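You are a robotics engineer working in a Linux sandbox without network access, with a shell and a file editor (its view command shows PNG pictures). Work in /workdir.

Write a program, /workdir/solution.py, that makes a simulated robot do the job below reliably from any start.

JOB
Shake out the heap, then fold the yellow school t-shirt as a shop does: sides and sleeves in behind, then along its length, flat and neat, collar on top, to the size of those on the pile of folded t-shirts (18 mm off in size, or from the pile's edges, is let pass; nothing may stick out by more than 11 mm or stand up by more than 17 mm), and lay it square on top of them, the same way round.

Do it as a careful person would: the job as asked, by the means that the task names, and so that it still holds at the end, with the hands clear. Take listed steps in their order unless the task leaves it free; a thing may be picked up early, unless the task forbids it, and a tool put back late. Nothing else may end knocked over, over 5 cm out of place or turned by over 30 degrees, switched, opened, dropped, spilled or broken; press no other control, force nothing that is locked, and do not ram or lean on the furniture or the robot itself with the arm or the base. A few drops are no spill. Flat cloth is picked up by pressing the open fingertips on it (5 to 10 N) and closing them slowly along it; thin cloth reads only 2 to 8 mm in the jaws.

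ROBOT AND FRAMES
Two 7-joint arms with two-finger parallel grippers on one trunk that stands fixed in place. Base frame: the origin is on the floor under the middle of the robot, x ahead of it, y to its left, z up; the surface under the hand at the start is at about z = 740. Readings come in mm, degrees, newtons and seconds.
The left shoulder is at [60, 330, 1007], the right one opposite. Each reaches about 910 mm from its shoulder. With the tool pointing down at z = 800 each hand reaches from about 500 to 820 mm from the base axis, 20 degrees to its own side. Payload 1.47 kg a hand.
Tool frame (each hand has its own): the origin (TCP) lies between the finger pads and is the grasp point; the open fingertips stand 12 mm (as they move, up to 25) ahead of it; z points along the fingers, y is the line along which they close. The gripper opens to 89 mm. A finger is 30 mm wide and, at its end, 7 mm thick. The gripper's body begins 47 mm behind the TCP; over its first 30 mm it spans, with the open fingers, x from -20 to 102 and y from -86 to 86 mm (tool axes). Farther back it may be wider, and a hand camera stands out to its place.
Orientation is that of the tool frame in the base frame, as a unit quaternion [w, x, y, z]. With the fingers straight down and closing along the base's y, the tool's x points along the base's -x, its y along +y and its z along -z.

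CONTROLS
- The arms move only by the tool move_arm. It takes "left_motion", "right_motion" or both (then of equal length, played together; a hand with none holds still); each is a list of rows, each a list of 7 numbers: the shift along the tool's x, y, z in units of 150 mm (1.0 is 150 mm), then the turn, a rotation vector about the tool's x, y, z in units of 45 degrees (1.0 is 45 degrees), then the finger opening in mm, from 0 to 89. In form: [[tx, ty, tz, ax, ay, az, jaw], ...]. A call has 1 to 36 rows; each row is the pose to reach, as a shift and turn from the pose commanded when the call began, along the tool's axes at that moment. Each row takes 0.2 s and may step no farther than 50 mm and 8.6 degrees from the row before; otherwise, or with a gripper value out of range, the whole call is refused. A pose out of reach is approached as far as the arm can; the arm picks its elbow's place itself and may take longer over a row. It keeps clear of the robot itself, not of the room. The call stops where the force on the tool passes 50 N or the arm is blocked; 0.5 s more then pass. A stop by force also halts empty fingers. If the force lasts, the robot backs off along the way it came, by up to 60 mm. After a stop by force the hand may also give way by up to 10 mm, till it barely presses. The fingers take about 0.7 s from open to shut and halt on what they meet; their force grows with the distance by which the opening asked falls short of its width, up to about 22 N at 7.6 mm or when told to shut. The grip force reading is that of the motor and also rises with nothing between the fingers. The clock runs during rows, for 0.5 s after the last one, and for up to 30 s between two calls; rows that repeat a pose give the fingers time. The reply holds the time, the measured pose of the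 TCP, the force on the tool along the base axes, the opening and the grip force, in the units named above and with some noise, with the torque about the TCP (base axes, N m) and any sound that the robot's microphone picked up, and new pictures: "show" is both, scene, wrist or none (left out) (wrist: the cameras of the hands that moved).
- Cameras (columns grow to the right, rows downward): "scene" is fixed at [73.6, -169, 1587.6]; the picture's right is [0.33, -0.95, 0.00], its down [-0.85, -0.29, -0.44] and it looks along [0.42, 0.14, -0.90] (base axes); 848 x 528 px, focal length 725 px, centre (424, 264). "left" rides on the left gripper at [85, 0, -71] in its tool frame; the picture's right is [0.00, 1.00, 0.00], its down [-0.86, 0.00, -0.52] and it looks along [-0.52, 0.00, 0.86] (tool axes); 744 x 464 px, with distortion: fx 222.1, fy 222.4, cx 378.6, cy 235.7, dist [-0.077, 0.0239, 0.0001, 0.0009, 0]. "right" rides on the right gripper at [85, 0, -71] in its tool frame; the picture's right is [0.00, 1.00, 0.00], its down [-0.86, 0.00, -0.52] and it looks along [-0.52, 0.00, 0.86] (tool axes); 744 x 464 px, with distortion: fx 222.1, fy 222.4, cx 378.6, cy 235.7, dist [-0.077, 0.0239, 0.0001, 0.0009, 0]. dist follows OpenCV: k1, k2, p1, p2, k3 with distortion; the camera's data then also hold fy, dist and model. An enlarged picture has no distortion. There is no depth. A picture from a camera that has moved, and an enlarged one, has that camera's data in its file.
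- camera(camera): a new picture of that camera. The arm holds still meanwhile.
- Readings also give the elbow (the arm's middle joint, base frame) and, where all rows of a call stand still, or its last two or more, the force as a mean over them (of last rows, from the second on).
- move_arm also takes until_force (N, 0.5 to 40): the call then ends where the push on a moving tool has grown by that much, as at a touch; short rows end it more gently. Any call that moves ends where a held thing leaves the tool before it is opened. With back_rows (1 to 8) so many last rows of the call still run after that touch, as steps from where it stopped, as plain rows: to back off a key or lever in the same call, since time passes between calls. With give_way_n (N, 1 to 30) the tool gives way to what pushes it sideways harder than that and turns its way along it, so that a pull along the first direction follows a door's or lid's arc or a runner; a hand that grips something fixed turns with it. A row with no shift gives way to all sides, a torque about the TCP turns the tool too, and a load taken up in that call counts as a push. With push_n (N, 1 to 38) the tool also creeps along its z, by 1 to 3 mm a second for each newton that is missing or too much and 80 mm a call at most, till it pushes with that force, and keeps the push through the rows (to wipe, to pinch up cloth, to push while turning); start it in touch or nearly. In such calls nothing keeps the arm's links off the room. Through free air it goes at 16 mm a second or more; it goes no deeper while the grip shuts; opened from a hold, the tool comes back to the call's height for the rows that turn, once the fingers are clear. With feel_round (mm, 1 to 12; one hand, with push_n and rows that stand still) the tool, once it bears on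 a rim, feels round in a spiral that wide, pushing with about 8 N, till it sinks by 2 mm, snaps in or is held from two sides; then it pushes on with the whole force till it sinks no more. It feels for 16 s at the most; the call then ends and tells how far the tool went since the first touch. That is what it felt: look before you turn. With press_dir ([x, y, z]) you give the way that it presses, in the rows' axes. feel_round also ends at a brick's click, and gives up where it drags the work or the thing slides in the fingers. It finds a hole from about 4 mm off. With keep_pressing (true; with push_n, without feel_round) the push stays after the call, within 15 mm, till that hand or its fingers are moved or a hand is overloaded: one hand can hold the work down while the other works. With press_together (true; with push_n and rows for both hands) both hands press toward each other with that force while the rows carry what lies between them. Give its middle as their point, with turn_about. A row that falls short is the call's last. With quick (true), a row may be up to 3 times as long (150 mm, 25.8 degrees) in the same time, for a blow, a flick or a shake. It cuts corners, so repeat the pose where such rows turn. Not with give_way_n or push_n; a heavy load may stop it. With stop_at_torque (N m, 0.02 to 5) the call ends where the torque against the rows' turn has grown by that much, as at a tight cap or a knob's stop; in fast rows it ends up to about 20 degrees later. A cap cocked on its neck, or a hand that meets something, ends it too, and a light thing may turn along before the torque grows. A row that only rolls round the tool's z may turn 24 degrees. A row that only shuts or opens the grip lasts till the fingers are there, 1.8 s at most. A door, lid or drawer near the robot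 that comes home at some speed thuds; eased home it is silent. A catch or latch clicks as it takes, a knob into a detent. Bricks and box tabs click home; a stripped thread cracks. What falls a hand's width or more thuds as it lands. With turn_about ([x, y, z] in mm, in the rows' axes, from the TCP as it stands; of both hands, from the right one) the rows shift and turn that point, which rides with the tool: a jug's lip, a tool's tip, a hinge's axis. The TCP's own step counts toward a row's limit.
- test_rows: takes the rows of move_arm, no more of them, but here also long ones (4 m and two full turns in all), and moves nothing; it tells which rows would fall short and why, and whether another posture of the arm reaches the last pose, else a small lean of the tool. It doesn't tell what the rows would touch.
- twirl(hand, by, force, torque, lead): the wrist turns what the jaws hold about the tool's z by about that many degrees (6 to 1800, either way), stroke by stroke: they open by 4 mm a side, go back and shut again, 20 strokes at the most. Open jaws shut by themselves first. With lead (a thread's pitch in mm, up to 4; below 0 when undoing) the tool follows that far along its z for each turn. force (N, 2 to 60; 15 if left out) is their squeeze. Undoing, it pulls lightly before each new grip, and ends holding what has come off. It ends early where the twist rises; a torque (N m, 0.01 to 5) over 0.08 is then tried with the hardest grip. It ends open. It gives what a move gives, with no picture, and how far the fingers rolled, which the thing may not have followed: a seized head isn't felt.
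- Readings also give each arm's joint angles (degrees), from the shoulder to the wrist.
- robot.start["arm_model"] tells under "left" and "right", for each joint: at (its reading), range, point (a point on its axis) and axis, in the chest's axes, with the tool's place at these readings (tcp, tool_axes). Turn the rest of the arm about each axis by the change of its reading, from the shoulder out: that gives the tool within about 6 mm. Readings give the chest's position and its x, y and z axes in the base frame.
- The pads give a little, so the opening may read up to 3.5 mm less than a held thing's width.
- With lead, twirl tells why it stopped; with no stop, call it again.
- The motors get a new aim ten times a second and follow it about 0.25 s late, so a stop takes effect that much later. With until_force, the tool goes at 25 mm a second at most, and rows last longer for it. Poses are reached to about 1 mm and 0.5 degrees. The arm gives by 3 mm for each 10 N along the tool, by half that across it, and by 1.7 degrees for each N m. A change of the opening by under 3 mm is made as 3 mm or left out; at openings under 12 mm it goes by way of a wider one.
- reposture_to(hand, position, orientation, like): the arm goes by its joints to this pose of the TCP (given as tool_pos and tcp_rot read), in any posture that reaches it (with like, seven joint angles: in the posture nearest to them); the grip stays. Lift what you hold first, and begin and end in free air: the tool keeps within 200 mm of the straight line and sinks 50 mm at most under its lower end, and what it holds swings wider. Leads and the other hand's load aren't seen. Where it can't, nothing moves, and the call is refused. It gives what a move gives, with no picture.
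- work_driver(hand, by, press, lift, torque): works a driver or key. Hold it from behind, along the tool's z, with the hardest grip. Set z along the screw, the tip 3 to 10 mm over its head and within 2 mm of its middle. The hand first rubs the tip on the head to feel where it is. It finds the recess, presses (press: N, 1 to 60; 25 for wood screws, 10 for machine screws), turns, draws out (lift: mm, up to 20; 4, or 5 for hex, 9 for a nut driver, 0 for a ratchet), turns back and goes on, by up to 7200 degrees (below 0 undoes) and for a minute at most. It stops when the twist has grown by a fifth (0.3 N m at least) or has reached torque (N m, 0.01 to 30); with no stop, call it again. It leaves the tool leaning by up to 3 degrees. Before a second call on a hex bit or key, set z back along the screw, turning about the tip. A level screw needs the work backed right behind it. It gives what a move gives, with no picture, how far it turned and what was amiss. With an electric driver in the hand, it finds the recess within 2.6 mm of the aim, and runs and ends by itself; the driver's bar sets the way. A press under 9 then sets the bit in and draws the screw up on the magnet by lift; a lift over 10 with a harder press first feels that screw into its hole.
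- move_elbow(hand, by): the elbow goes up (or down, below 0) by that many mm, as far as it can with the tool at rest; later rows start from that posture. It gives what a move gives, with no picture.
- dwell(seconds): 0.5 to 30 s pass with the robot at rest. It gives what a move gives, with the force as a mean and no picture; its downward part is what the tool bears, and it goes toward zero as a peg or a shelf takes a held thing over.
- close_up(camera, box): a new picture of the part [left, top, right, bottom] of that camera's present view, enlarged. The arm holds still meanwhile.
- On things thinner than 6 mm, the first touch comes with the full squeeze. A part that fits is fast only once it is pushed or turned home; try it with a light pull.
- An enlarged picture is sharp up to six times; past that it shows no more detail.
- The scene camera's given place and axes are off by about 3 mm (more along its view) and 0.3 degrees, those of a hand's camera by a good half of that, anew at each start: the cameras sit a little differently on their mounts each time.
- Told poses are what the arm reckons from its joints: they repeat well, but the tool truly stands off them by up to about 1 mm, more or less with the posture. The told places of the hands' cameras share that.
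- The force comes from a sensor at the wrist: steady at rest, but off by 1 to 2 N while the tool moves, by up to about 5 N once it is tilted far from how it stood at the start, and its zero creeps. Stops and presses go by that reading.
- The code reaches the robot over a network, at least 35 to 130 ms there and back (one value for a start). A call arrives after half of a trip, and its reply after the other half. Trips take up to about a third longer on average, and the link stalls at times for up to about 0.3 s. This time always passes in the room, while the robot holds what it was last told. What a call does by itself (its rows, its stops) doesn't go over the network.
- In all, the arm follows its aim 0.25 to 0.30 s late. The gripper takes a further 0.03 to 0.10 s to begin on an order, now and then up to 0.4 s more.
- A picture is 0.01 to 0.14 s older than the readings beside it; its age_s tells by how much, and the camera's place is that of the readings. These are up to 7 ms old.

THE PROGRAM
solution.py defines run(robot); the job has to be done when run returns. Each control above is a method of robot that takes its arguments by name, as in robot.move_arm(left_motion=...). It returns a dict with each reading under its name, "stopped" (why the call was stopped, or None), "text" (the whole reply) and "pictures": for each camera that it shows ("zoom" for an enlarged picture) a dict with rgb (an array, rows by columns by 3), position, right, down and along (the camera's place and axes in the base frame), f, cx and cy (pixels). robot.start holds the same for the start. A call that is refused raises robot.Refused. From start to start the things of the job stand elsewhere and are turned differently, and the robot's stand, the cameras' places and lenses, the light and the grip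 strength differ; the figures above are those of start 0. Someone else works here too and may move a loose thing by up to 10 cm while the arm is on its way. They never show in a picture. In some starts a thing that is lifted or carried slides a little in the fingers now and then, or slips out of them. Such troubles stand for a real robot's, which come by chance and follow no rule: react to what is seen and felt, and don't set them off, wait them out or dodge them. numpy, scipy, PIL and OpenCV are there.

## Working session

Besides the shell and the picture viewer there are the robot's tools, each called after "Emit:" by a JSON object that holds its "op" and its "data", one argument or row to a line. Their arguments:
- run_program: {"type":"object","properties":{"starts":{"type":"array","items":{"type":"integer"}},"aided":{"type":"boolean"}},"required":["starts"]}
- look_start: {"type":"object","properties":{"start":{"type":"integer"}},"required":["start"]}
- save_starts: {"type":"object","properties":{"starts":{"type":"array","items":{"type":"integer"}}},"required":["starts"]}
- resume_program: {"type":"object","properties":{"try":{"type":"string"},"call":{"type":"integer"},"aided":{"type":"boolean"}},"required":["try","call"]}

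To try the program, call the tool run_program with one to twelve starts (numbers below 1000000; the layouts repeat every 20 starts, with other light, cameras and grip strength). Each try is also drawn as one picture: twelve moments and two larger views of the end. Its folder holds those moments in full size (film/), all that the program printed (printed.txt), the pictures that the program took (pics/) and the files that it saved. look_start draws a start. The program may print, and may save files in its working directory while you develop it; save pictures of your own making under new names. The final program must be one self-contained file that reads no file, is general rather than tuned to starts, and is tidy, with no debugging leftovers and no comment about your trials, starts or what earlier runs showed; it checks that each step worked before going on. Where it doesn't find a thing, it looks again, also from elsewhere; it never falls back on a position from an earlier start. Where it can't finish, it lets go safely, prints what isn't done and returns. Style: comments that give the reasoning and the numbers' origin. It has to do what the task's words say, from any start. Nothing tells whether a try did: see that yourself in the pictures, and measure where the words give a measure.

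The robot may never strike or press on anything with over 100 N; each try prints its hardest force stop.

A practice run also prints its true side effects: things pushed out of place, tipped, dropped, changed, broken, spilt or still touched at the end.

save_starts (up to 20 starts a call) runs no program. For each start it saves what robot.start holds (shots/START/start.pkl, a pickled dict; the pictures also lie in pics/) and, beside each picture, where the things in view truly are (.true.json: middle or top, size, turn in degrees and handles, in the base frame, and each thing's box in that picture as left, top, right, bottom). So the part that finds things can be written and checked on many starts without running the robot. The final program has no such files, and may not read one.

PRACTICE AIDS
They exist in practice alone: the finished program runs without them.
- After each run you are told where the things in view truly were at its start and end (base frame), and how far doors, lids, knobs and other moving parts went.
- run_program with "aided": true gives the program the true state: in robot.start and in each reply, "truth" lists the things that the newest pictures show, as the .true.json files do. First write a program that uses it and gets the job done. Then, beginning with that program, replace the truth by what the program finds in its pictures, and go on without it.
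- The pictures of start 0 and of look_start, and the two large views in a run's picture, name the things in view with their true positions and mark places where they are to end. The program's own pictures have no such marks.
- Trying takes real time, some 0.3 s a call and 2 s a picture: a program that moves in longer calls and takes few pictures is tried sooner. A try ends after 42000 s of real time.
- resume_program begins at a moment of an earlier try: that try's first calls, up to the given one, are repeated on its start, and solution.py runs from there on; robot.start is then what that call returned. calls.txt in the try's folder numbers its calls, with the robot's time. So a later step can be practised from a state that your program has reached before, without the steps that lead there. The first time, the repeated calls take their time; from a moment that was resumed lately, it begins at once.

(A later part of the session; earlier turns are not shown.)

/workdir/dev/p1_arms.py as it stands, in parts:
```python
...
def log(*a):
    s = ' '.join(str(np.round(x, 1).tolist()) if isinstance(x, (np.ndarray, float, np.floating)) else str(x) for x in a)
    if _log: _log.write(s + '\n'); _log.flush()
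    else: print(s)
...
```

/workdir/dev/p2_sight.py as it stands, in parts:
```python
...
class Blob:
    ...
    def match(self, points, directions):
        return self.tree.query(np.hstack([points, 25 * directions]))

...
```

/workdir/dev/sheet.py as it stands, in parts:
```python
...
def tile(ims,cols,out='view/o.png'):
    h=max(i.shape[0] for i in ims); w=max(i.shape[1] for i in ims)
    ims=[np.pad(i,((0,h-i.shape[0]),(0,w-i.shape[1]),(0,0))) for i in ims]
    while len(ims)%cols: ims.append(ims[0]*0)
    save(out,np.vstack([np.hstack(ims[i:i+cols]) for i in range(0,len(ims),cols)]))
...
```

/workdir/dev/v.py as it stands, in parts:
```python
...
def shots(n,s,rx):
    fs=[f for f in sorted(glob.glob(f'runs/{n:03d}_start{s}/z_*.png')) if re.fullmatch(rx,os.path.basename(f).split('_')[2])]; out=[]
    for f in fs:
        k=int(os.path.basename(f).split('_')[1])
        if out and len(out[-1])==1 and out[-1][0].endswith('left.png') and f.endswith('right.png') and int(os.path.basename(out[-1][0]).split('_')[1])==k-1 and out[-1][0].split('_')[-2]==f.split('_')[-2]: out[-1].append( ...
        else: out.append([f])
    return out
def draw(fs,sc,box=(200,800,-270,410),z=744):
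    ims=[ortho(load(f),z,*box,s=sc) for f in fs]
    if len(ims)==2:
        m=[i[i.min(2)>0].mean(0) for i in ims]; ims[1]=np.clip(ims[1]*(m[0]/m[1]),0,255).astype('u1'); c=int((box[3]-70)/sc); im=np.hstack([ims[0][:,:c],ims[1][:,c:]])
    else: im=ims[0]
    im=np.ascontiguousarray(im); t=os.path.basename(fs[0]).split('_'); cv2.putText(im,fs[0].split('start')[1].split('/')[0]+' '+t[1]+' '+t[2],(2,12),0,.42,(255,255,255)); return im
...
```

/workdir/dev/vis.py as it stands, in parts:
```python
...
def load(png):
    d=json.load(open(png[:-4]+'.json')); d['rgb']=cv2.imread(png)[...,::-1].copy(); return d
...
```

View /workdir/view/a.png

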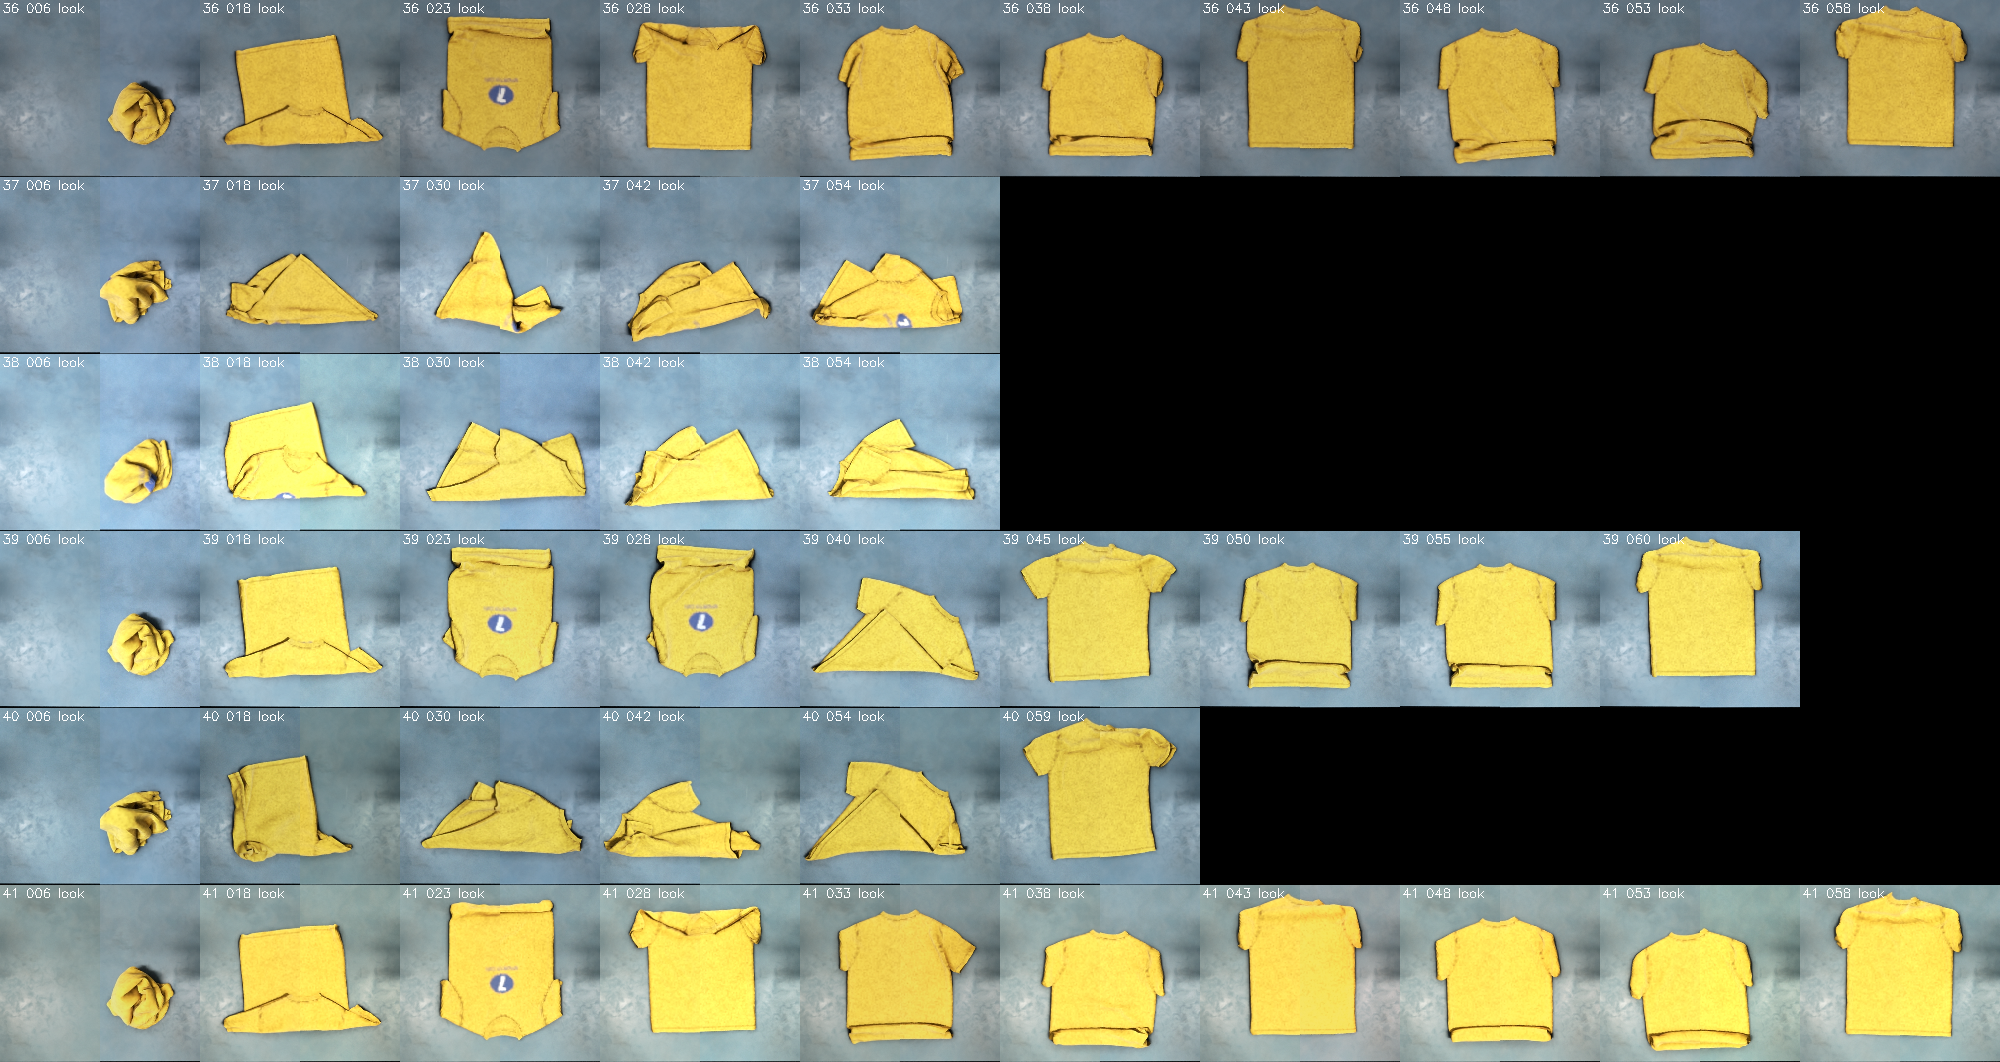

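View /workdir/view/b.png

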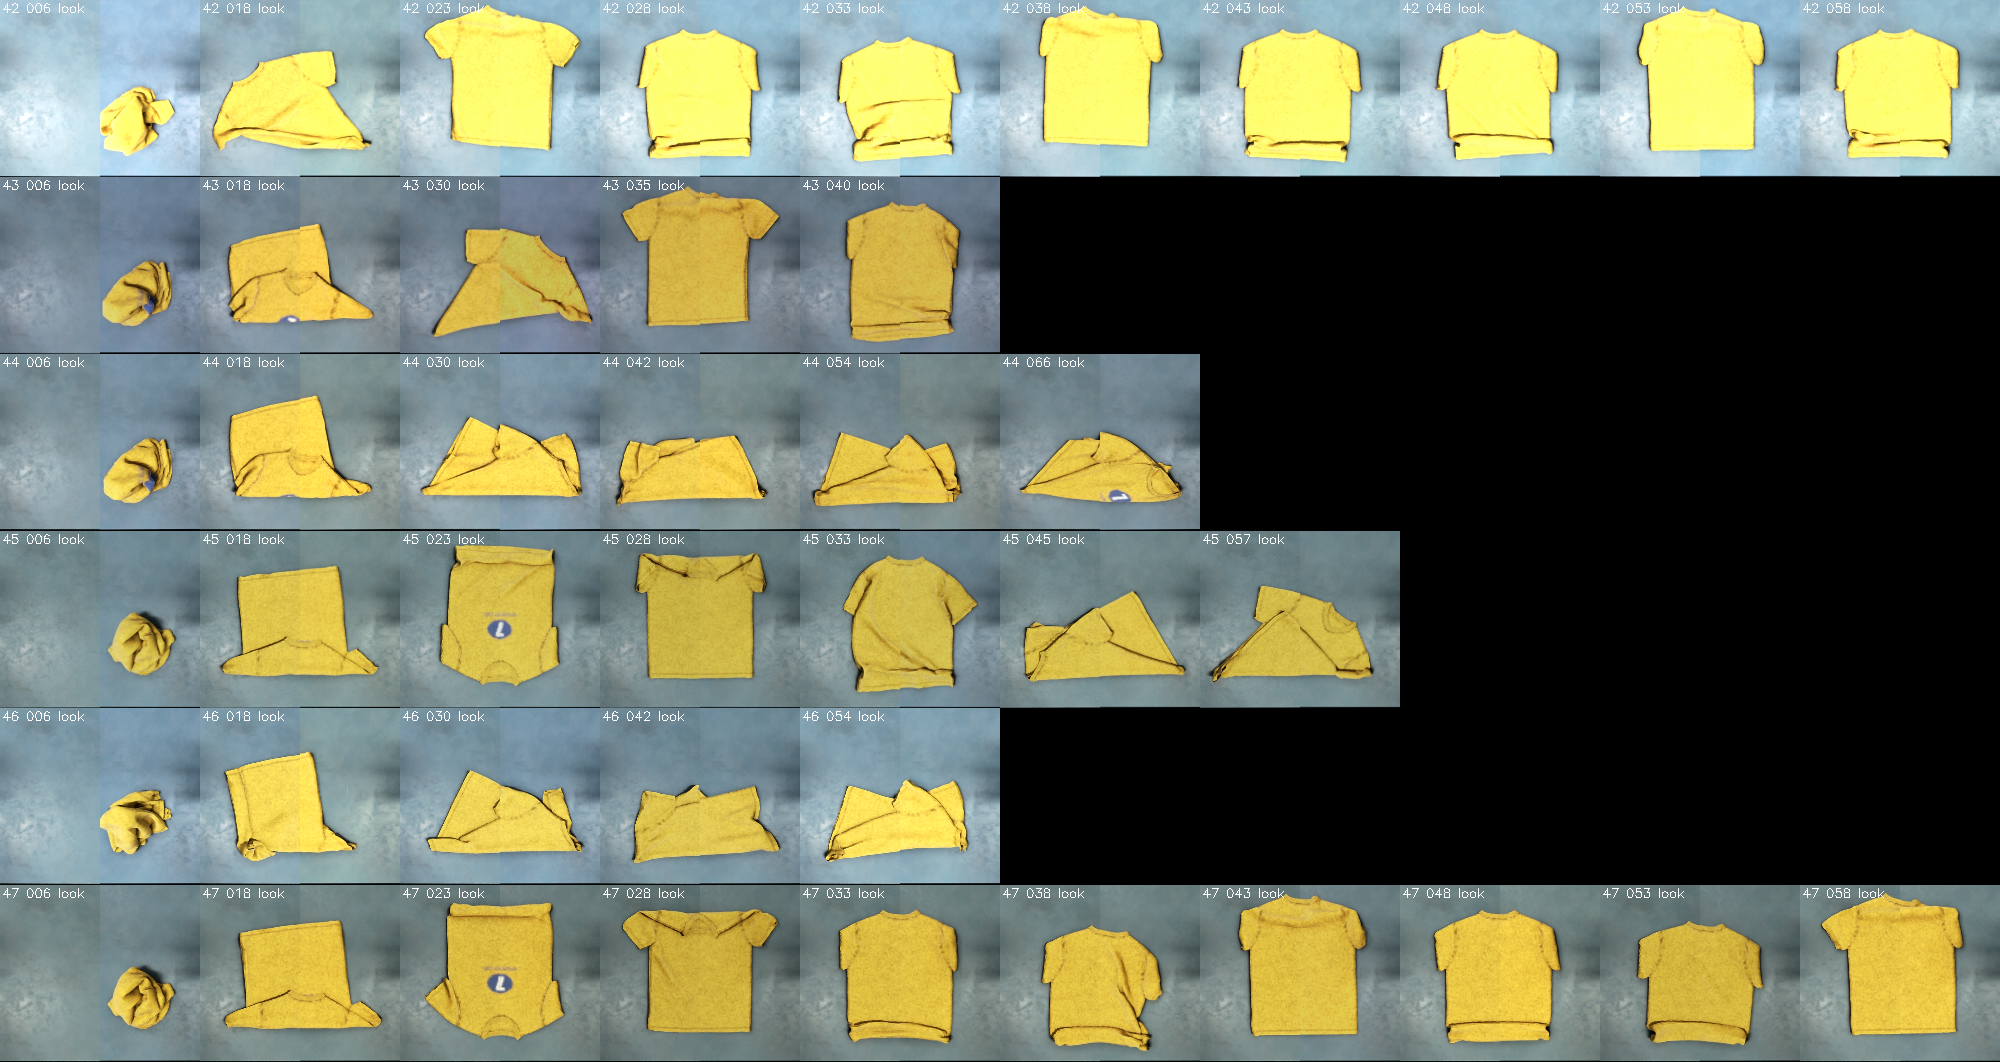

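```bash
cd /workdir; python - <<'E'
import re,glob,numpy as np
for s in range(36,48):
    L=open(f'runs/011_start{s}/log.txt').read().split('\n'); last=None; var=L[0][13:17]
    for l in L:
        if l.startswith('PINCH'): last=l.split()[1]
        m=re.match(r'SNAP look n (\d+) own (.*) neck (.*) open (.*) top (\S+)',l)
        if m and last in('hem','shoulders'):
            o=np.array(eval(m[2])); n=eval(m[3]); print(s,var,last[:3],m[1],'hem x',o[:2,0].mean(),'neck x',n[0],'len',abs(o[:2,0].mean()-n[0])+12,'top',m[5],end=' | ' if last=='hem' else '\n')
    print()
E
grep -v '^      ' runs/011_start43/log.txt | cut -c1-190 | sed -n '/^FLAT/,$p'
```

```text
36 side hem 23 hem x 737.5 neck x 302.0 len 447.5 top 772.0 | 36 side sho 28 hem x 300.0 neck x 648.0 len 360.0 top 780.0
36 side hem 33 hem x 268.5 neck x 703.0 len 446.5 top 777.0 | 36 side hem 38 hem x 278.5 neck x 674.0 len 407.5 top 774.0 | 36 side sho 43 hem x 302.5 neck x 770.0 len 479.5 top 761.0
36 side hem 48 hem x 267.0 neck x 693.0 len 438.0 top 769.0 | 36 side hem 53 hem x 271.5 neck x 634.0 len 374.5 top 779.0 | 36 side sho 58 hem x 309.5 neck x 766.0 len 468.5 top 772.0



39 side hem 23 hem x 741.5 neck x 313.0 len 440.5 top 775.0 | 39 side hem 28 hem x 744.5 neck x 319.0 len 437.5 top 777.0 | 39 side sho 45 hem x 301.5 neck x 752.0 len 462.5 top 769.0
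39 side hem 50 hem x 273.0 neck x 684.0 len 423.0 top 783.0 | 39 side hem 55 hem x 273.5 neck x 681.0 len 419.5 top 781.0 | 39 side sho 60 hem x 311.0 neck x 768.0 len 469.0 top 767.0

40 side sho 59 hem x 304.0 neck x 741.0 len 449.0 top 775.0

41 axia hem 23 hem x 734.0 neck x 291.0 len 455.0 top 769.0 | 41 axia sho 28 hem x 309.0 neck x 637.0 len 340.0 top 773.0
41 axia hem 33 hem x 280.5 neck x 702.0 len 433.5 top 769.0 | 41 axia hem 38 hem x 266.0 neck x 634.0 len 380.0 top 775.0 | 41 axia sho 43 hem x 299.5 neck x 749.0 len 461.5 top 772.0
41 axia hem 48 hem x 284.5 neck x 679.0 len 406.5 top 767.0 | 41 axia hem 53 hem x 269.5 neck x 634.0 len 376.5 top 776.0 | 41 axia sho 58 hem x 293.5 neck x 751.0 len 469.5 top 766.0
41 axia hem 63 hem x 269.0 neck x 686.0 len 429.0 top 771.0 | 
42 side sho 23 hem x 313.0 neck x 761.0 len 460.0 top 769.0
42 side hem 28 hem x 270.0 neck x 688.0 len 430.0 top 770.0 | 42 side hem 33 hem x 270.5 neck x 659.0 len 400.5 top 776.0 | 42 side sho 38 hem x 314.5 neck x 755.0 len 452.5 top 774.0
42 side hem 43 hem x 268.0 neck x 690.0 len 434.0 top 777.0 | 42 side hem 48 hem x 277.5 neck x 689.0 len 423.5 top 772.0 | 42 side sho 53 hem x 295.0 neck x 764.0 len 481.0 top 763.0
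42 side hem 58 hem x 269.5 neck x 690.0 len 432.5 top 772.0 | 
43 side sho 35 hem x 306.0 neck x 745.0 len 451.0 top 772.0
43 side hem 40 hem x 261.5 neck x 700.0 len 450.5 top 772.0 | 

45 side hem 23 hem x 739.5 neck x 290.0 len 461.5 top 768.0 | 45 side sho 28 hem x 305.5 neck x 644.0 len 350.5 top 779.0
45 side hem 33 hem x 270.5 neck x 703.0 len 444.5 top 773.0 | 

47 axia hem 23 hem x 729.0 neck x 290.0 len 451.0 top 767.0 | 47 axia sho 28 hem x 308.0 neck x 637.0 len 341.0 top 771.0
47 axia hem 33 hem x 274.0 neck x 704.0 len 442.0 top 768.0 | 47 axia hem 38 hem x 261.0 neck x 644.0 len 395.0 top 779.0 | 47 axia sho 43 hem x 294.5 neck x 756.0 len 473.5 top 768.0
47 axia hem 48 hem x 269.0 neck x 704.0 len 447.0 top 768.0 | 47 axia hem 53 hem x 279.0 neck x 662.0 len 395.0 top 783.0 | 47 axia sho 58 hem x 299.0 neck x 752.0 len 465.0 top 770.0

FLAT length 466.6 span -194.6 187.3 outside 796.0 mid [477.7, 61.7]
FACE badge 0.0 neck 0.0
PINCH hemfold [('left', [273.0, 211.0], 178)]
  #42 rows 16 t 115.5 dt 5.0 real 69 gap 460 
  #43 rows 5 t 117.9 dt 2.4 real 80 gap 395 
SNAP hemfold n 44 own [[268.0, -103.0, 745.0], [248.0, 147.0, 750.0], [614.0, 194.0, 741.0], [573.0, -66.0, 741.0]] neck [700.0, 44.0, 742.0] open 0.8 top 772.0 mid [483.0, 55.0, 747.0]
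PINCH hemfold [('right', [282.0, -82.0], -182)]
  #45 rows 21 t 122.9 dt 5.0 real 122 gap 344 
  #46 rows 5 t 124.7 dt 1.8 real 56 gap 273 
SNAP hemfold n 47 own [[273.0, 5.0, 763.0], [252.0, 124.0, 756.0], [614.0, 194.0, 741.0], [573.0, -66.0, 741.0]] neck [700.0, 44.0, 742.0] open 0.8 top 780.0 mid [483.0, 58.0, 747.0]
  #48 rows 10 t 127.7 dt 3.0 real 67 gap 234 
SNAP hems n 49 own [[282.0, 43.0, 752.0], [252.0, 124.0, 756.0], [614.0, 194.0, 741.0], [573.0, -66.0, 741.0]] neck [700.0, 44.0, 742.0] open 0.8 top 777.0 mid [483.0, 58.0, 747.0]
PINCH sleevefold [('left', [592.0, 217.0], 178)]
  #51 rows 16 t 132.1 dt 4.4 real 98 gap 455 
  #52 rows 7 t 134.2 dt 2.1 real 88 gap 355 
SNAP sleevefold n 53 own [[282.0, 44.0, 752.0], [254.0, 123.0, 757.0], [609.0, 144.0, 756.0], [573.0, -66.0, 741.0]] neck [700.0, 44.0, 742.0] open 0.7 top 777.0 mid [483.0, 44.0, 748.0]
PINCH sleevefold [('right', [581.0, -97.0], -182)]
  #54 rows 21 t 139.2 dt 5.0 real 168 gap 291 
  #55 rows 7 t 141.4 dt 2.2 real 90 gap 382 
SNAP sleevefold n 56 own [[284.0, 45.0, 748.0], [254.0, 123.0, 756.0], [610.0, 139.0, 758.0], [601.0, -35.0, 758.0]] neck [700.0, 45.0, 742.0] open 0.6 top 776.0 mid [484.0, 57.0, 749.0]
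  #57 rows 10 t 145.0 dt 3.6 real 69 gap 319 
SNAP sleeves n 58 own [[283.0, 45.0, 749.0], [254.0, 123.0, 756.0], [610.0, 139.0, 758.0], [598.0, -35.0, 764.0]] neck [700.0, 44.0, 742.0] open 0.6 top 776.0 mid [484.0, 58.0, 748.0]
BOX [472.8, 63.0] 177.5 size [452.0, 215.5] out lo [14.4, 7.6] out hi [10.2, 15.6]
WIDTHS [(103, 98), (107, 103), (106, 109), (108, 113), (112, 121), (116, 122), (117, 120), (113, 104), (107, 101)]
PINCH length [('left', [660.0, 137.0], 268), ('right', [653.0, -23.0], -272)]
  #60 rows 14 t 149.9 dt 4.9 real 145 gap 50 
  #61 rows 8 t 152.9 dt 3.0 real 137 gap 50 
SNAP length n 62 own [[285.0, 46.0, 746.0], [260.0, 126.0, 759.0], [359.0, 124.0, 747.0], [420.0, -15.0, 745.0]] neck [324.0, 61.0, 768.0] open 0.3 top 782.0 mid [378.0, 64.0, 753.0]
  #64 rows 9 t 156.4 dt 3.5 real 145 gap 50 
SNAP unstroked n 65 own [[284.0, 48.0, 746.0], [258.0, 122.0, 756.0], [359.0, 124.0, 748.0], [420.0, -15.0, 745.0]] neck [269.0, 57.0, 747.0] open 0.3 top 782.0 mid [377.0, 63.0, 753.0]
BOX [366.2, 66.0] -177.3 size [229.2, 235.7] out lo [7.3, 12.2] out hi [1.7, 13.4]
  #66 rows 17 t 160.8 dt 4.4 real 93 gap 186 
SNAP folded n 67 own [[284.0, 48.0, 746.0], [258.0, 122.0, 756.0], [359.0, 124.0, 748.0], [420.0, -15.0, 745.0]] neck [269.0, 57.0, 747.0] open 0.3 top 782.0 mid [377.0, 63.0, 753.0]
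BOX [366.3, 66.9] -177.4 size [229.0, 236.7] out lo [7.1, 11.1] out hi [1.9, 12.3]
  #68 rows 3 t 162.3 dt 1.5 real 5 gap 335 
SNAP stereo n 69 own [[284.0, 48.0, 746.0], [258.0, 122.0, 756.0], [359.0, 124.0, 748.0], [420.0, -15.0, 745.0]] neck [269.0, 57.0, 747.0] open 0.3 top 782.0 mid [377.0, 63.0, 753.0]
  #71 rows 2 t 164.5 dt 2.2 real 7 gap 528 
SNAP pile n 72 own [[284.0, 48.0, 746.0], [258.0, 122.0, 756.0], [359.0, 124.0, 748.0], [420.0, -15.0, 745.0]] neck [269.0, 57.0, 747.0] open 0.3 top 782.0 mid [377.0, 63.0, 753.0]
BOX [471.4, -433.3] 2.5 size [227.0, 202.7] out lo [3.9, 3.7] out hi [4.4, 4.6]
PILE neck [0.03, 0.007]
BOX [471.4, -433.3] 2.5 size [227.0, 202.7] out lo [3.9, 3.7] out hi [4.4, 4.6]
own [-90.8, -86.7]
TOW 180 800 800 steer 47 stretch 23 strike 0 over 0 run 1053
PINCH tow [('right', [453.0, 158.0], -42)]
  #73 rows 22 t 170.1 dt 5.6 real 169 gap 205 
own [-90.8, -86.7]
TOW 180 800 800 steer 47 stretch 23 strike 0 over 0 run 1053
  #74 rows 29 t 177.5 dt 7.4 real 472 gap 235 
planned [691.0, -185.8] 46.5
SNAP midway n 75 own [[742.0, -101.0, 746.0], [813.0, -138.0, 757.0], [737.0, -210.0, 748.0], [600.0, -151.0, 746.0]] neck [760.0, -104.0, 747.0] open 0.3 top 783.0 mid [684.0, -180.0, 754.0
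BOX [698.3, -165.9] 49.0 size [231.8, 240.1] out lo [22.7, 13.4] out hi [1.2, 19.4]
own [-114.3, -90.2]
TOW 10 200 620 steer 46 stretch 0 strike 0 over 0 run 398
  #77 rows 16 t 182.6 dt 5.1 real 258 gap 386 
SNAP arrived n 78 own [[542.0, -379.0, 787.0], [573.0, -458.0, 796.0], [464.0, -463.0, 789.0], [403.0, -336.0, 778.0]] neck [546.0, -404.0, 787.0] open 0.3 top 814.0 mid [443.0, -411.0, 791.
BLUE [471.0, -432.0, 771.0] 3.0
  #80 rows 8 t 186.0 dt 3.4 real 78 gap 494 
SNAP placed n 81 own [[533.0, -385.0, 787.0], [564.0, -464.0, 796.0], [455.0, -469.0, 789.0], [391.0, -340.0, 783.0]] neck [536.0, -410.0, 787.0] open 0.3 top 816.0 mid [434.0, -417.0, 791.0
BOX [458.0, -416.9] 5.0 size [238.3, 220.6] out lo [6.1, 9.2] out hi [3.1, 10.8]
FOLLOW [0.0, 0.0] 0.0 showing 2968.0
RESULT off [-15.6, 14.9] turn 2.5 size [238.3, 220.6] bulge 10.8 error 20.6
  #82 rows 1 t 188.1 dt 2.1 real 6 gap 528 
SNAP stereo n 83 own [[533.0, -385.0, 787.0], [564.0, -464.0, 796.0], [455.0, -469.0, 789.0], [391.0, -340.0, 783.0]] neck [536.0, -410.0, 787.0] open 0.3 top 816.0 mid [434.0, -417.0, 791.0
NUDGE [90.7, -73.7] pull [22.1, -7.1] residual 4.7
PINCH nudge [('right', [555.0, -482.0], -310)]
  #84 rows 13 t 192.2 dt 4.1 real 126 gap 528 
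  #85 rows 3 t 193.5 dt 1.3 real 50 gap 528 
  #86 rows 8 t 196.7 dt 3.2 real 57 gap 528 
SNAP placed n 87 own [[535.0, -388.0, 787.0], [578.0, -482.0, 793.0], [457.0, -472.0, 789.0], [391.0, -339.0, 784.0]] neck [538.0, -413.0, 788.0] open 0.3 top 816.0 mid [436.0, -419.0, 791.0
BOX [458.8, -420.4] 1.9 size [237.3, 226.6] out lo [5.6, 6.5] out hi [8.5, 10.8]
FOLLOW [0.0, 0.0] 0.0 showing 1936.0
RESULT off [-15.1, 11.4] turn -0.6 size [237.3, 226.6] bulge 10.8 error 16.2
  #88 rows 1 t 198.0 dt 1.3 real 4 gap 528 
SNAP stereo n 89 own [[535.0, -388.0, 787.0], [578.0, -482.0, 793.0], [457.0, -472.0, 789.0], [391.0, -339.0, 784.0]] neck [538.0, -413.0, 788.0] open 0.3 top 816.0 mid [436.0, -419.0, 791.0
```

```bash
cd /workdir; python - <<'E'
import sys; sys.path.insert(0,'dev')
from v import *
L=lambda s,k:draw(shots(11,s,'look')[k],1.4)
tile([L(43,3),L(39,5),L(36,6),L(38,1),L(46,1),L(38,2),L(40,2),L(44,3)],4,'view/a.png')
ims=[draw(fs,1.4) for fs in shots(11,43,'hems|sleeves|unstroked|folded')]+[draw(fs,1.0,(250,700,-650,-200),790) for fs in shots(11,43,'placed')]
for fs in shots(11,43,'arrived|midway')[1:3]: ims.append(cv2.resize(load(fs[0])['rgb'],(480,360)))
tile(ims,4,'view/b.png')
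E
```

```text
(no output)
```

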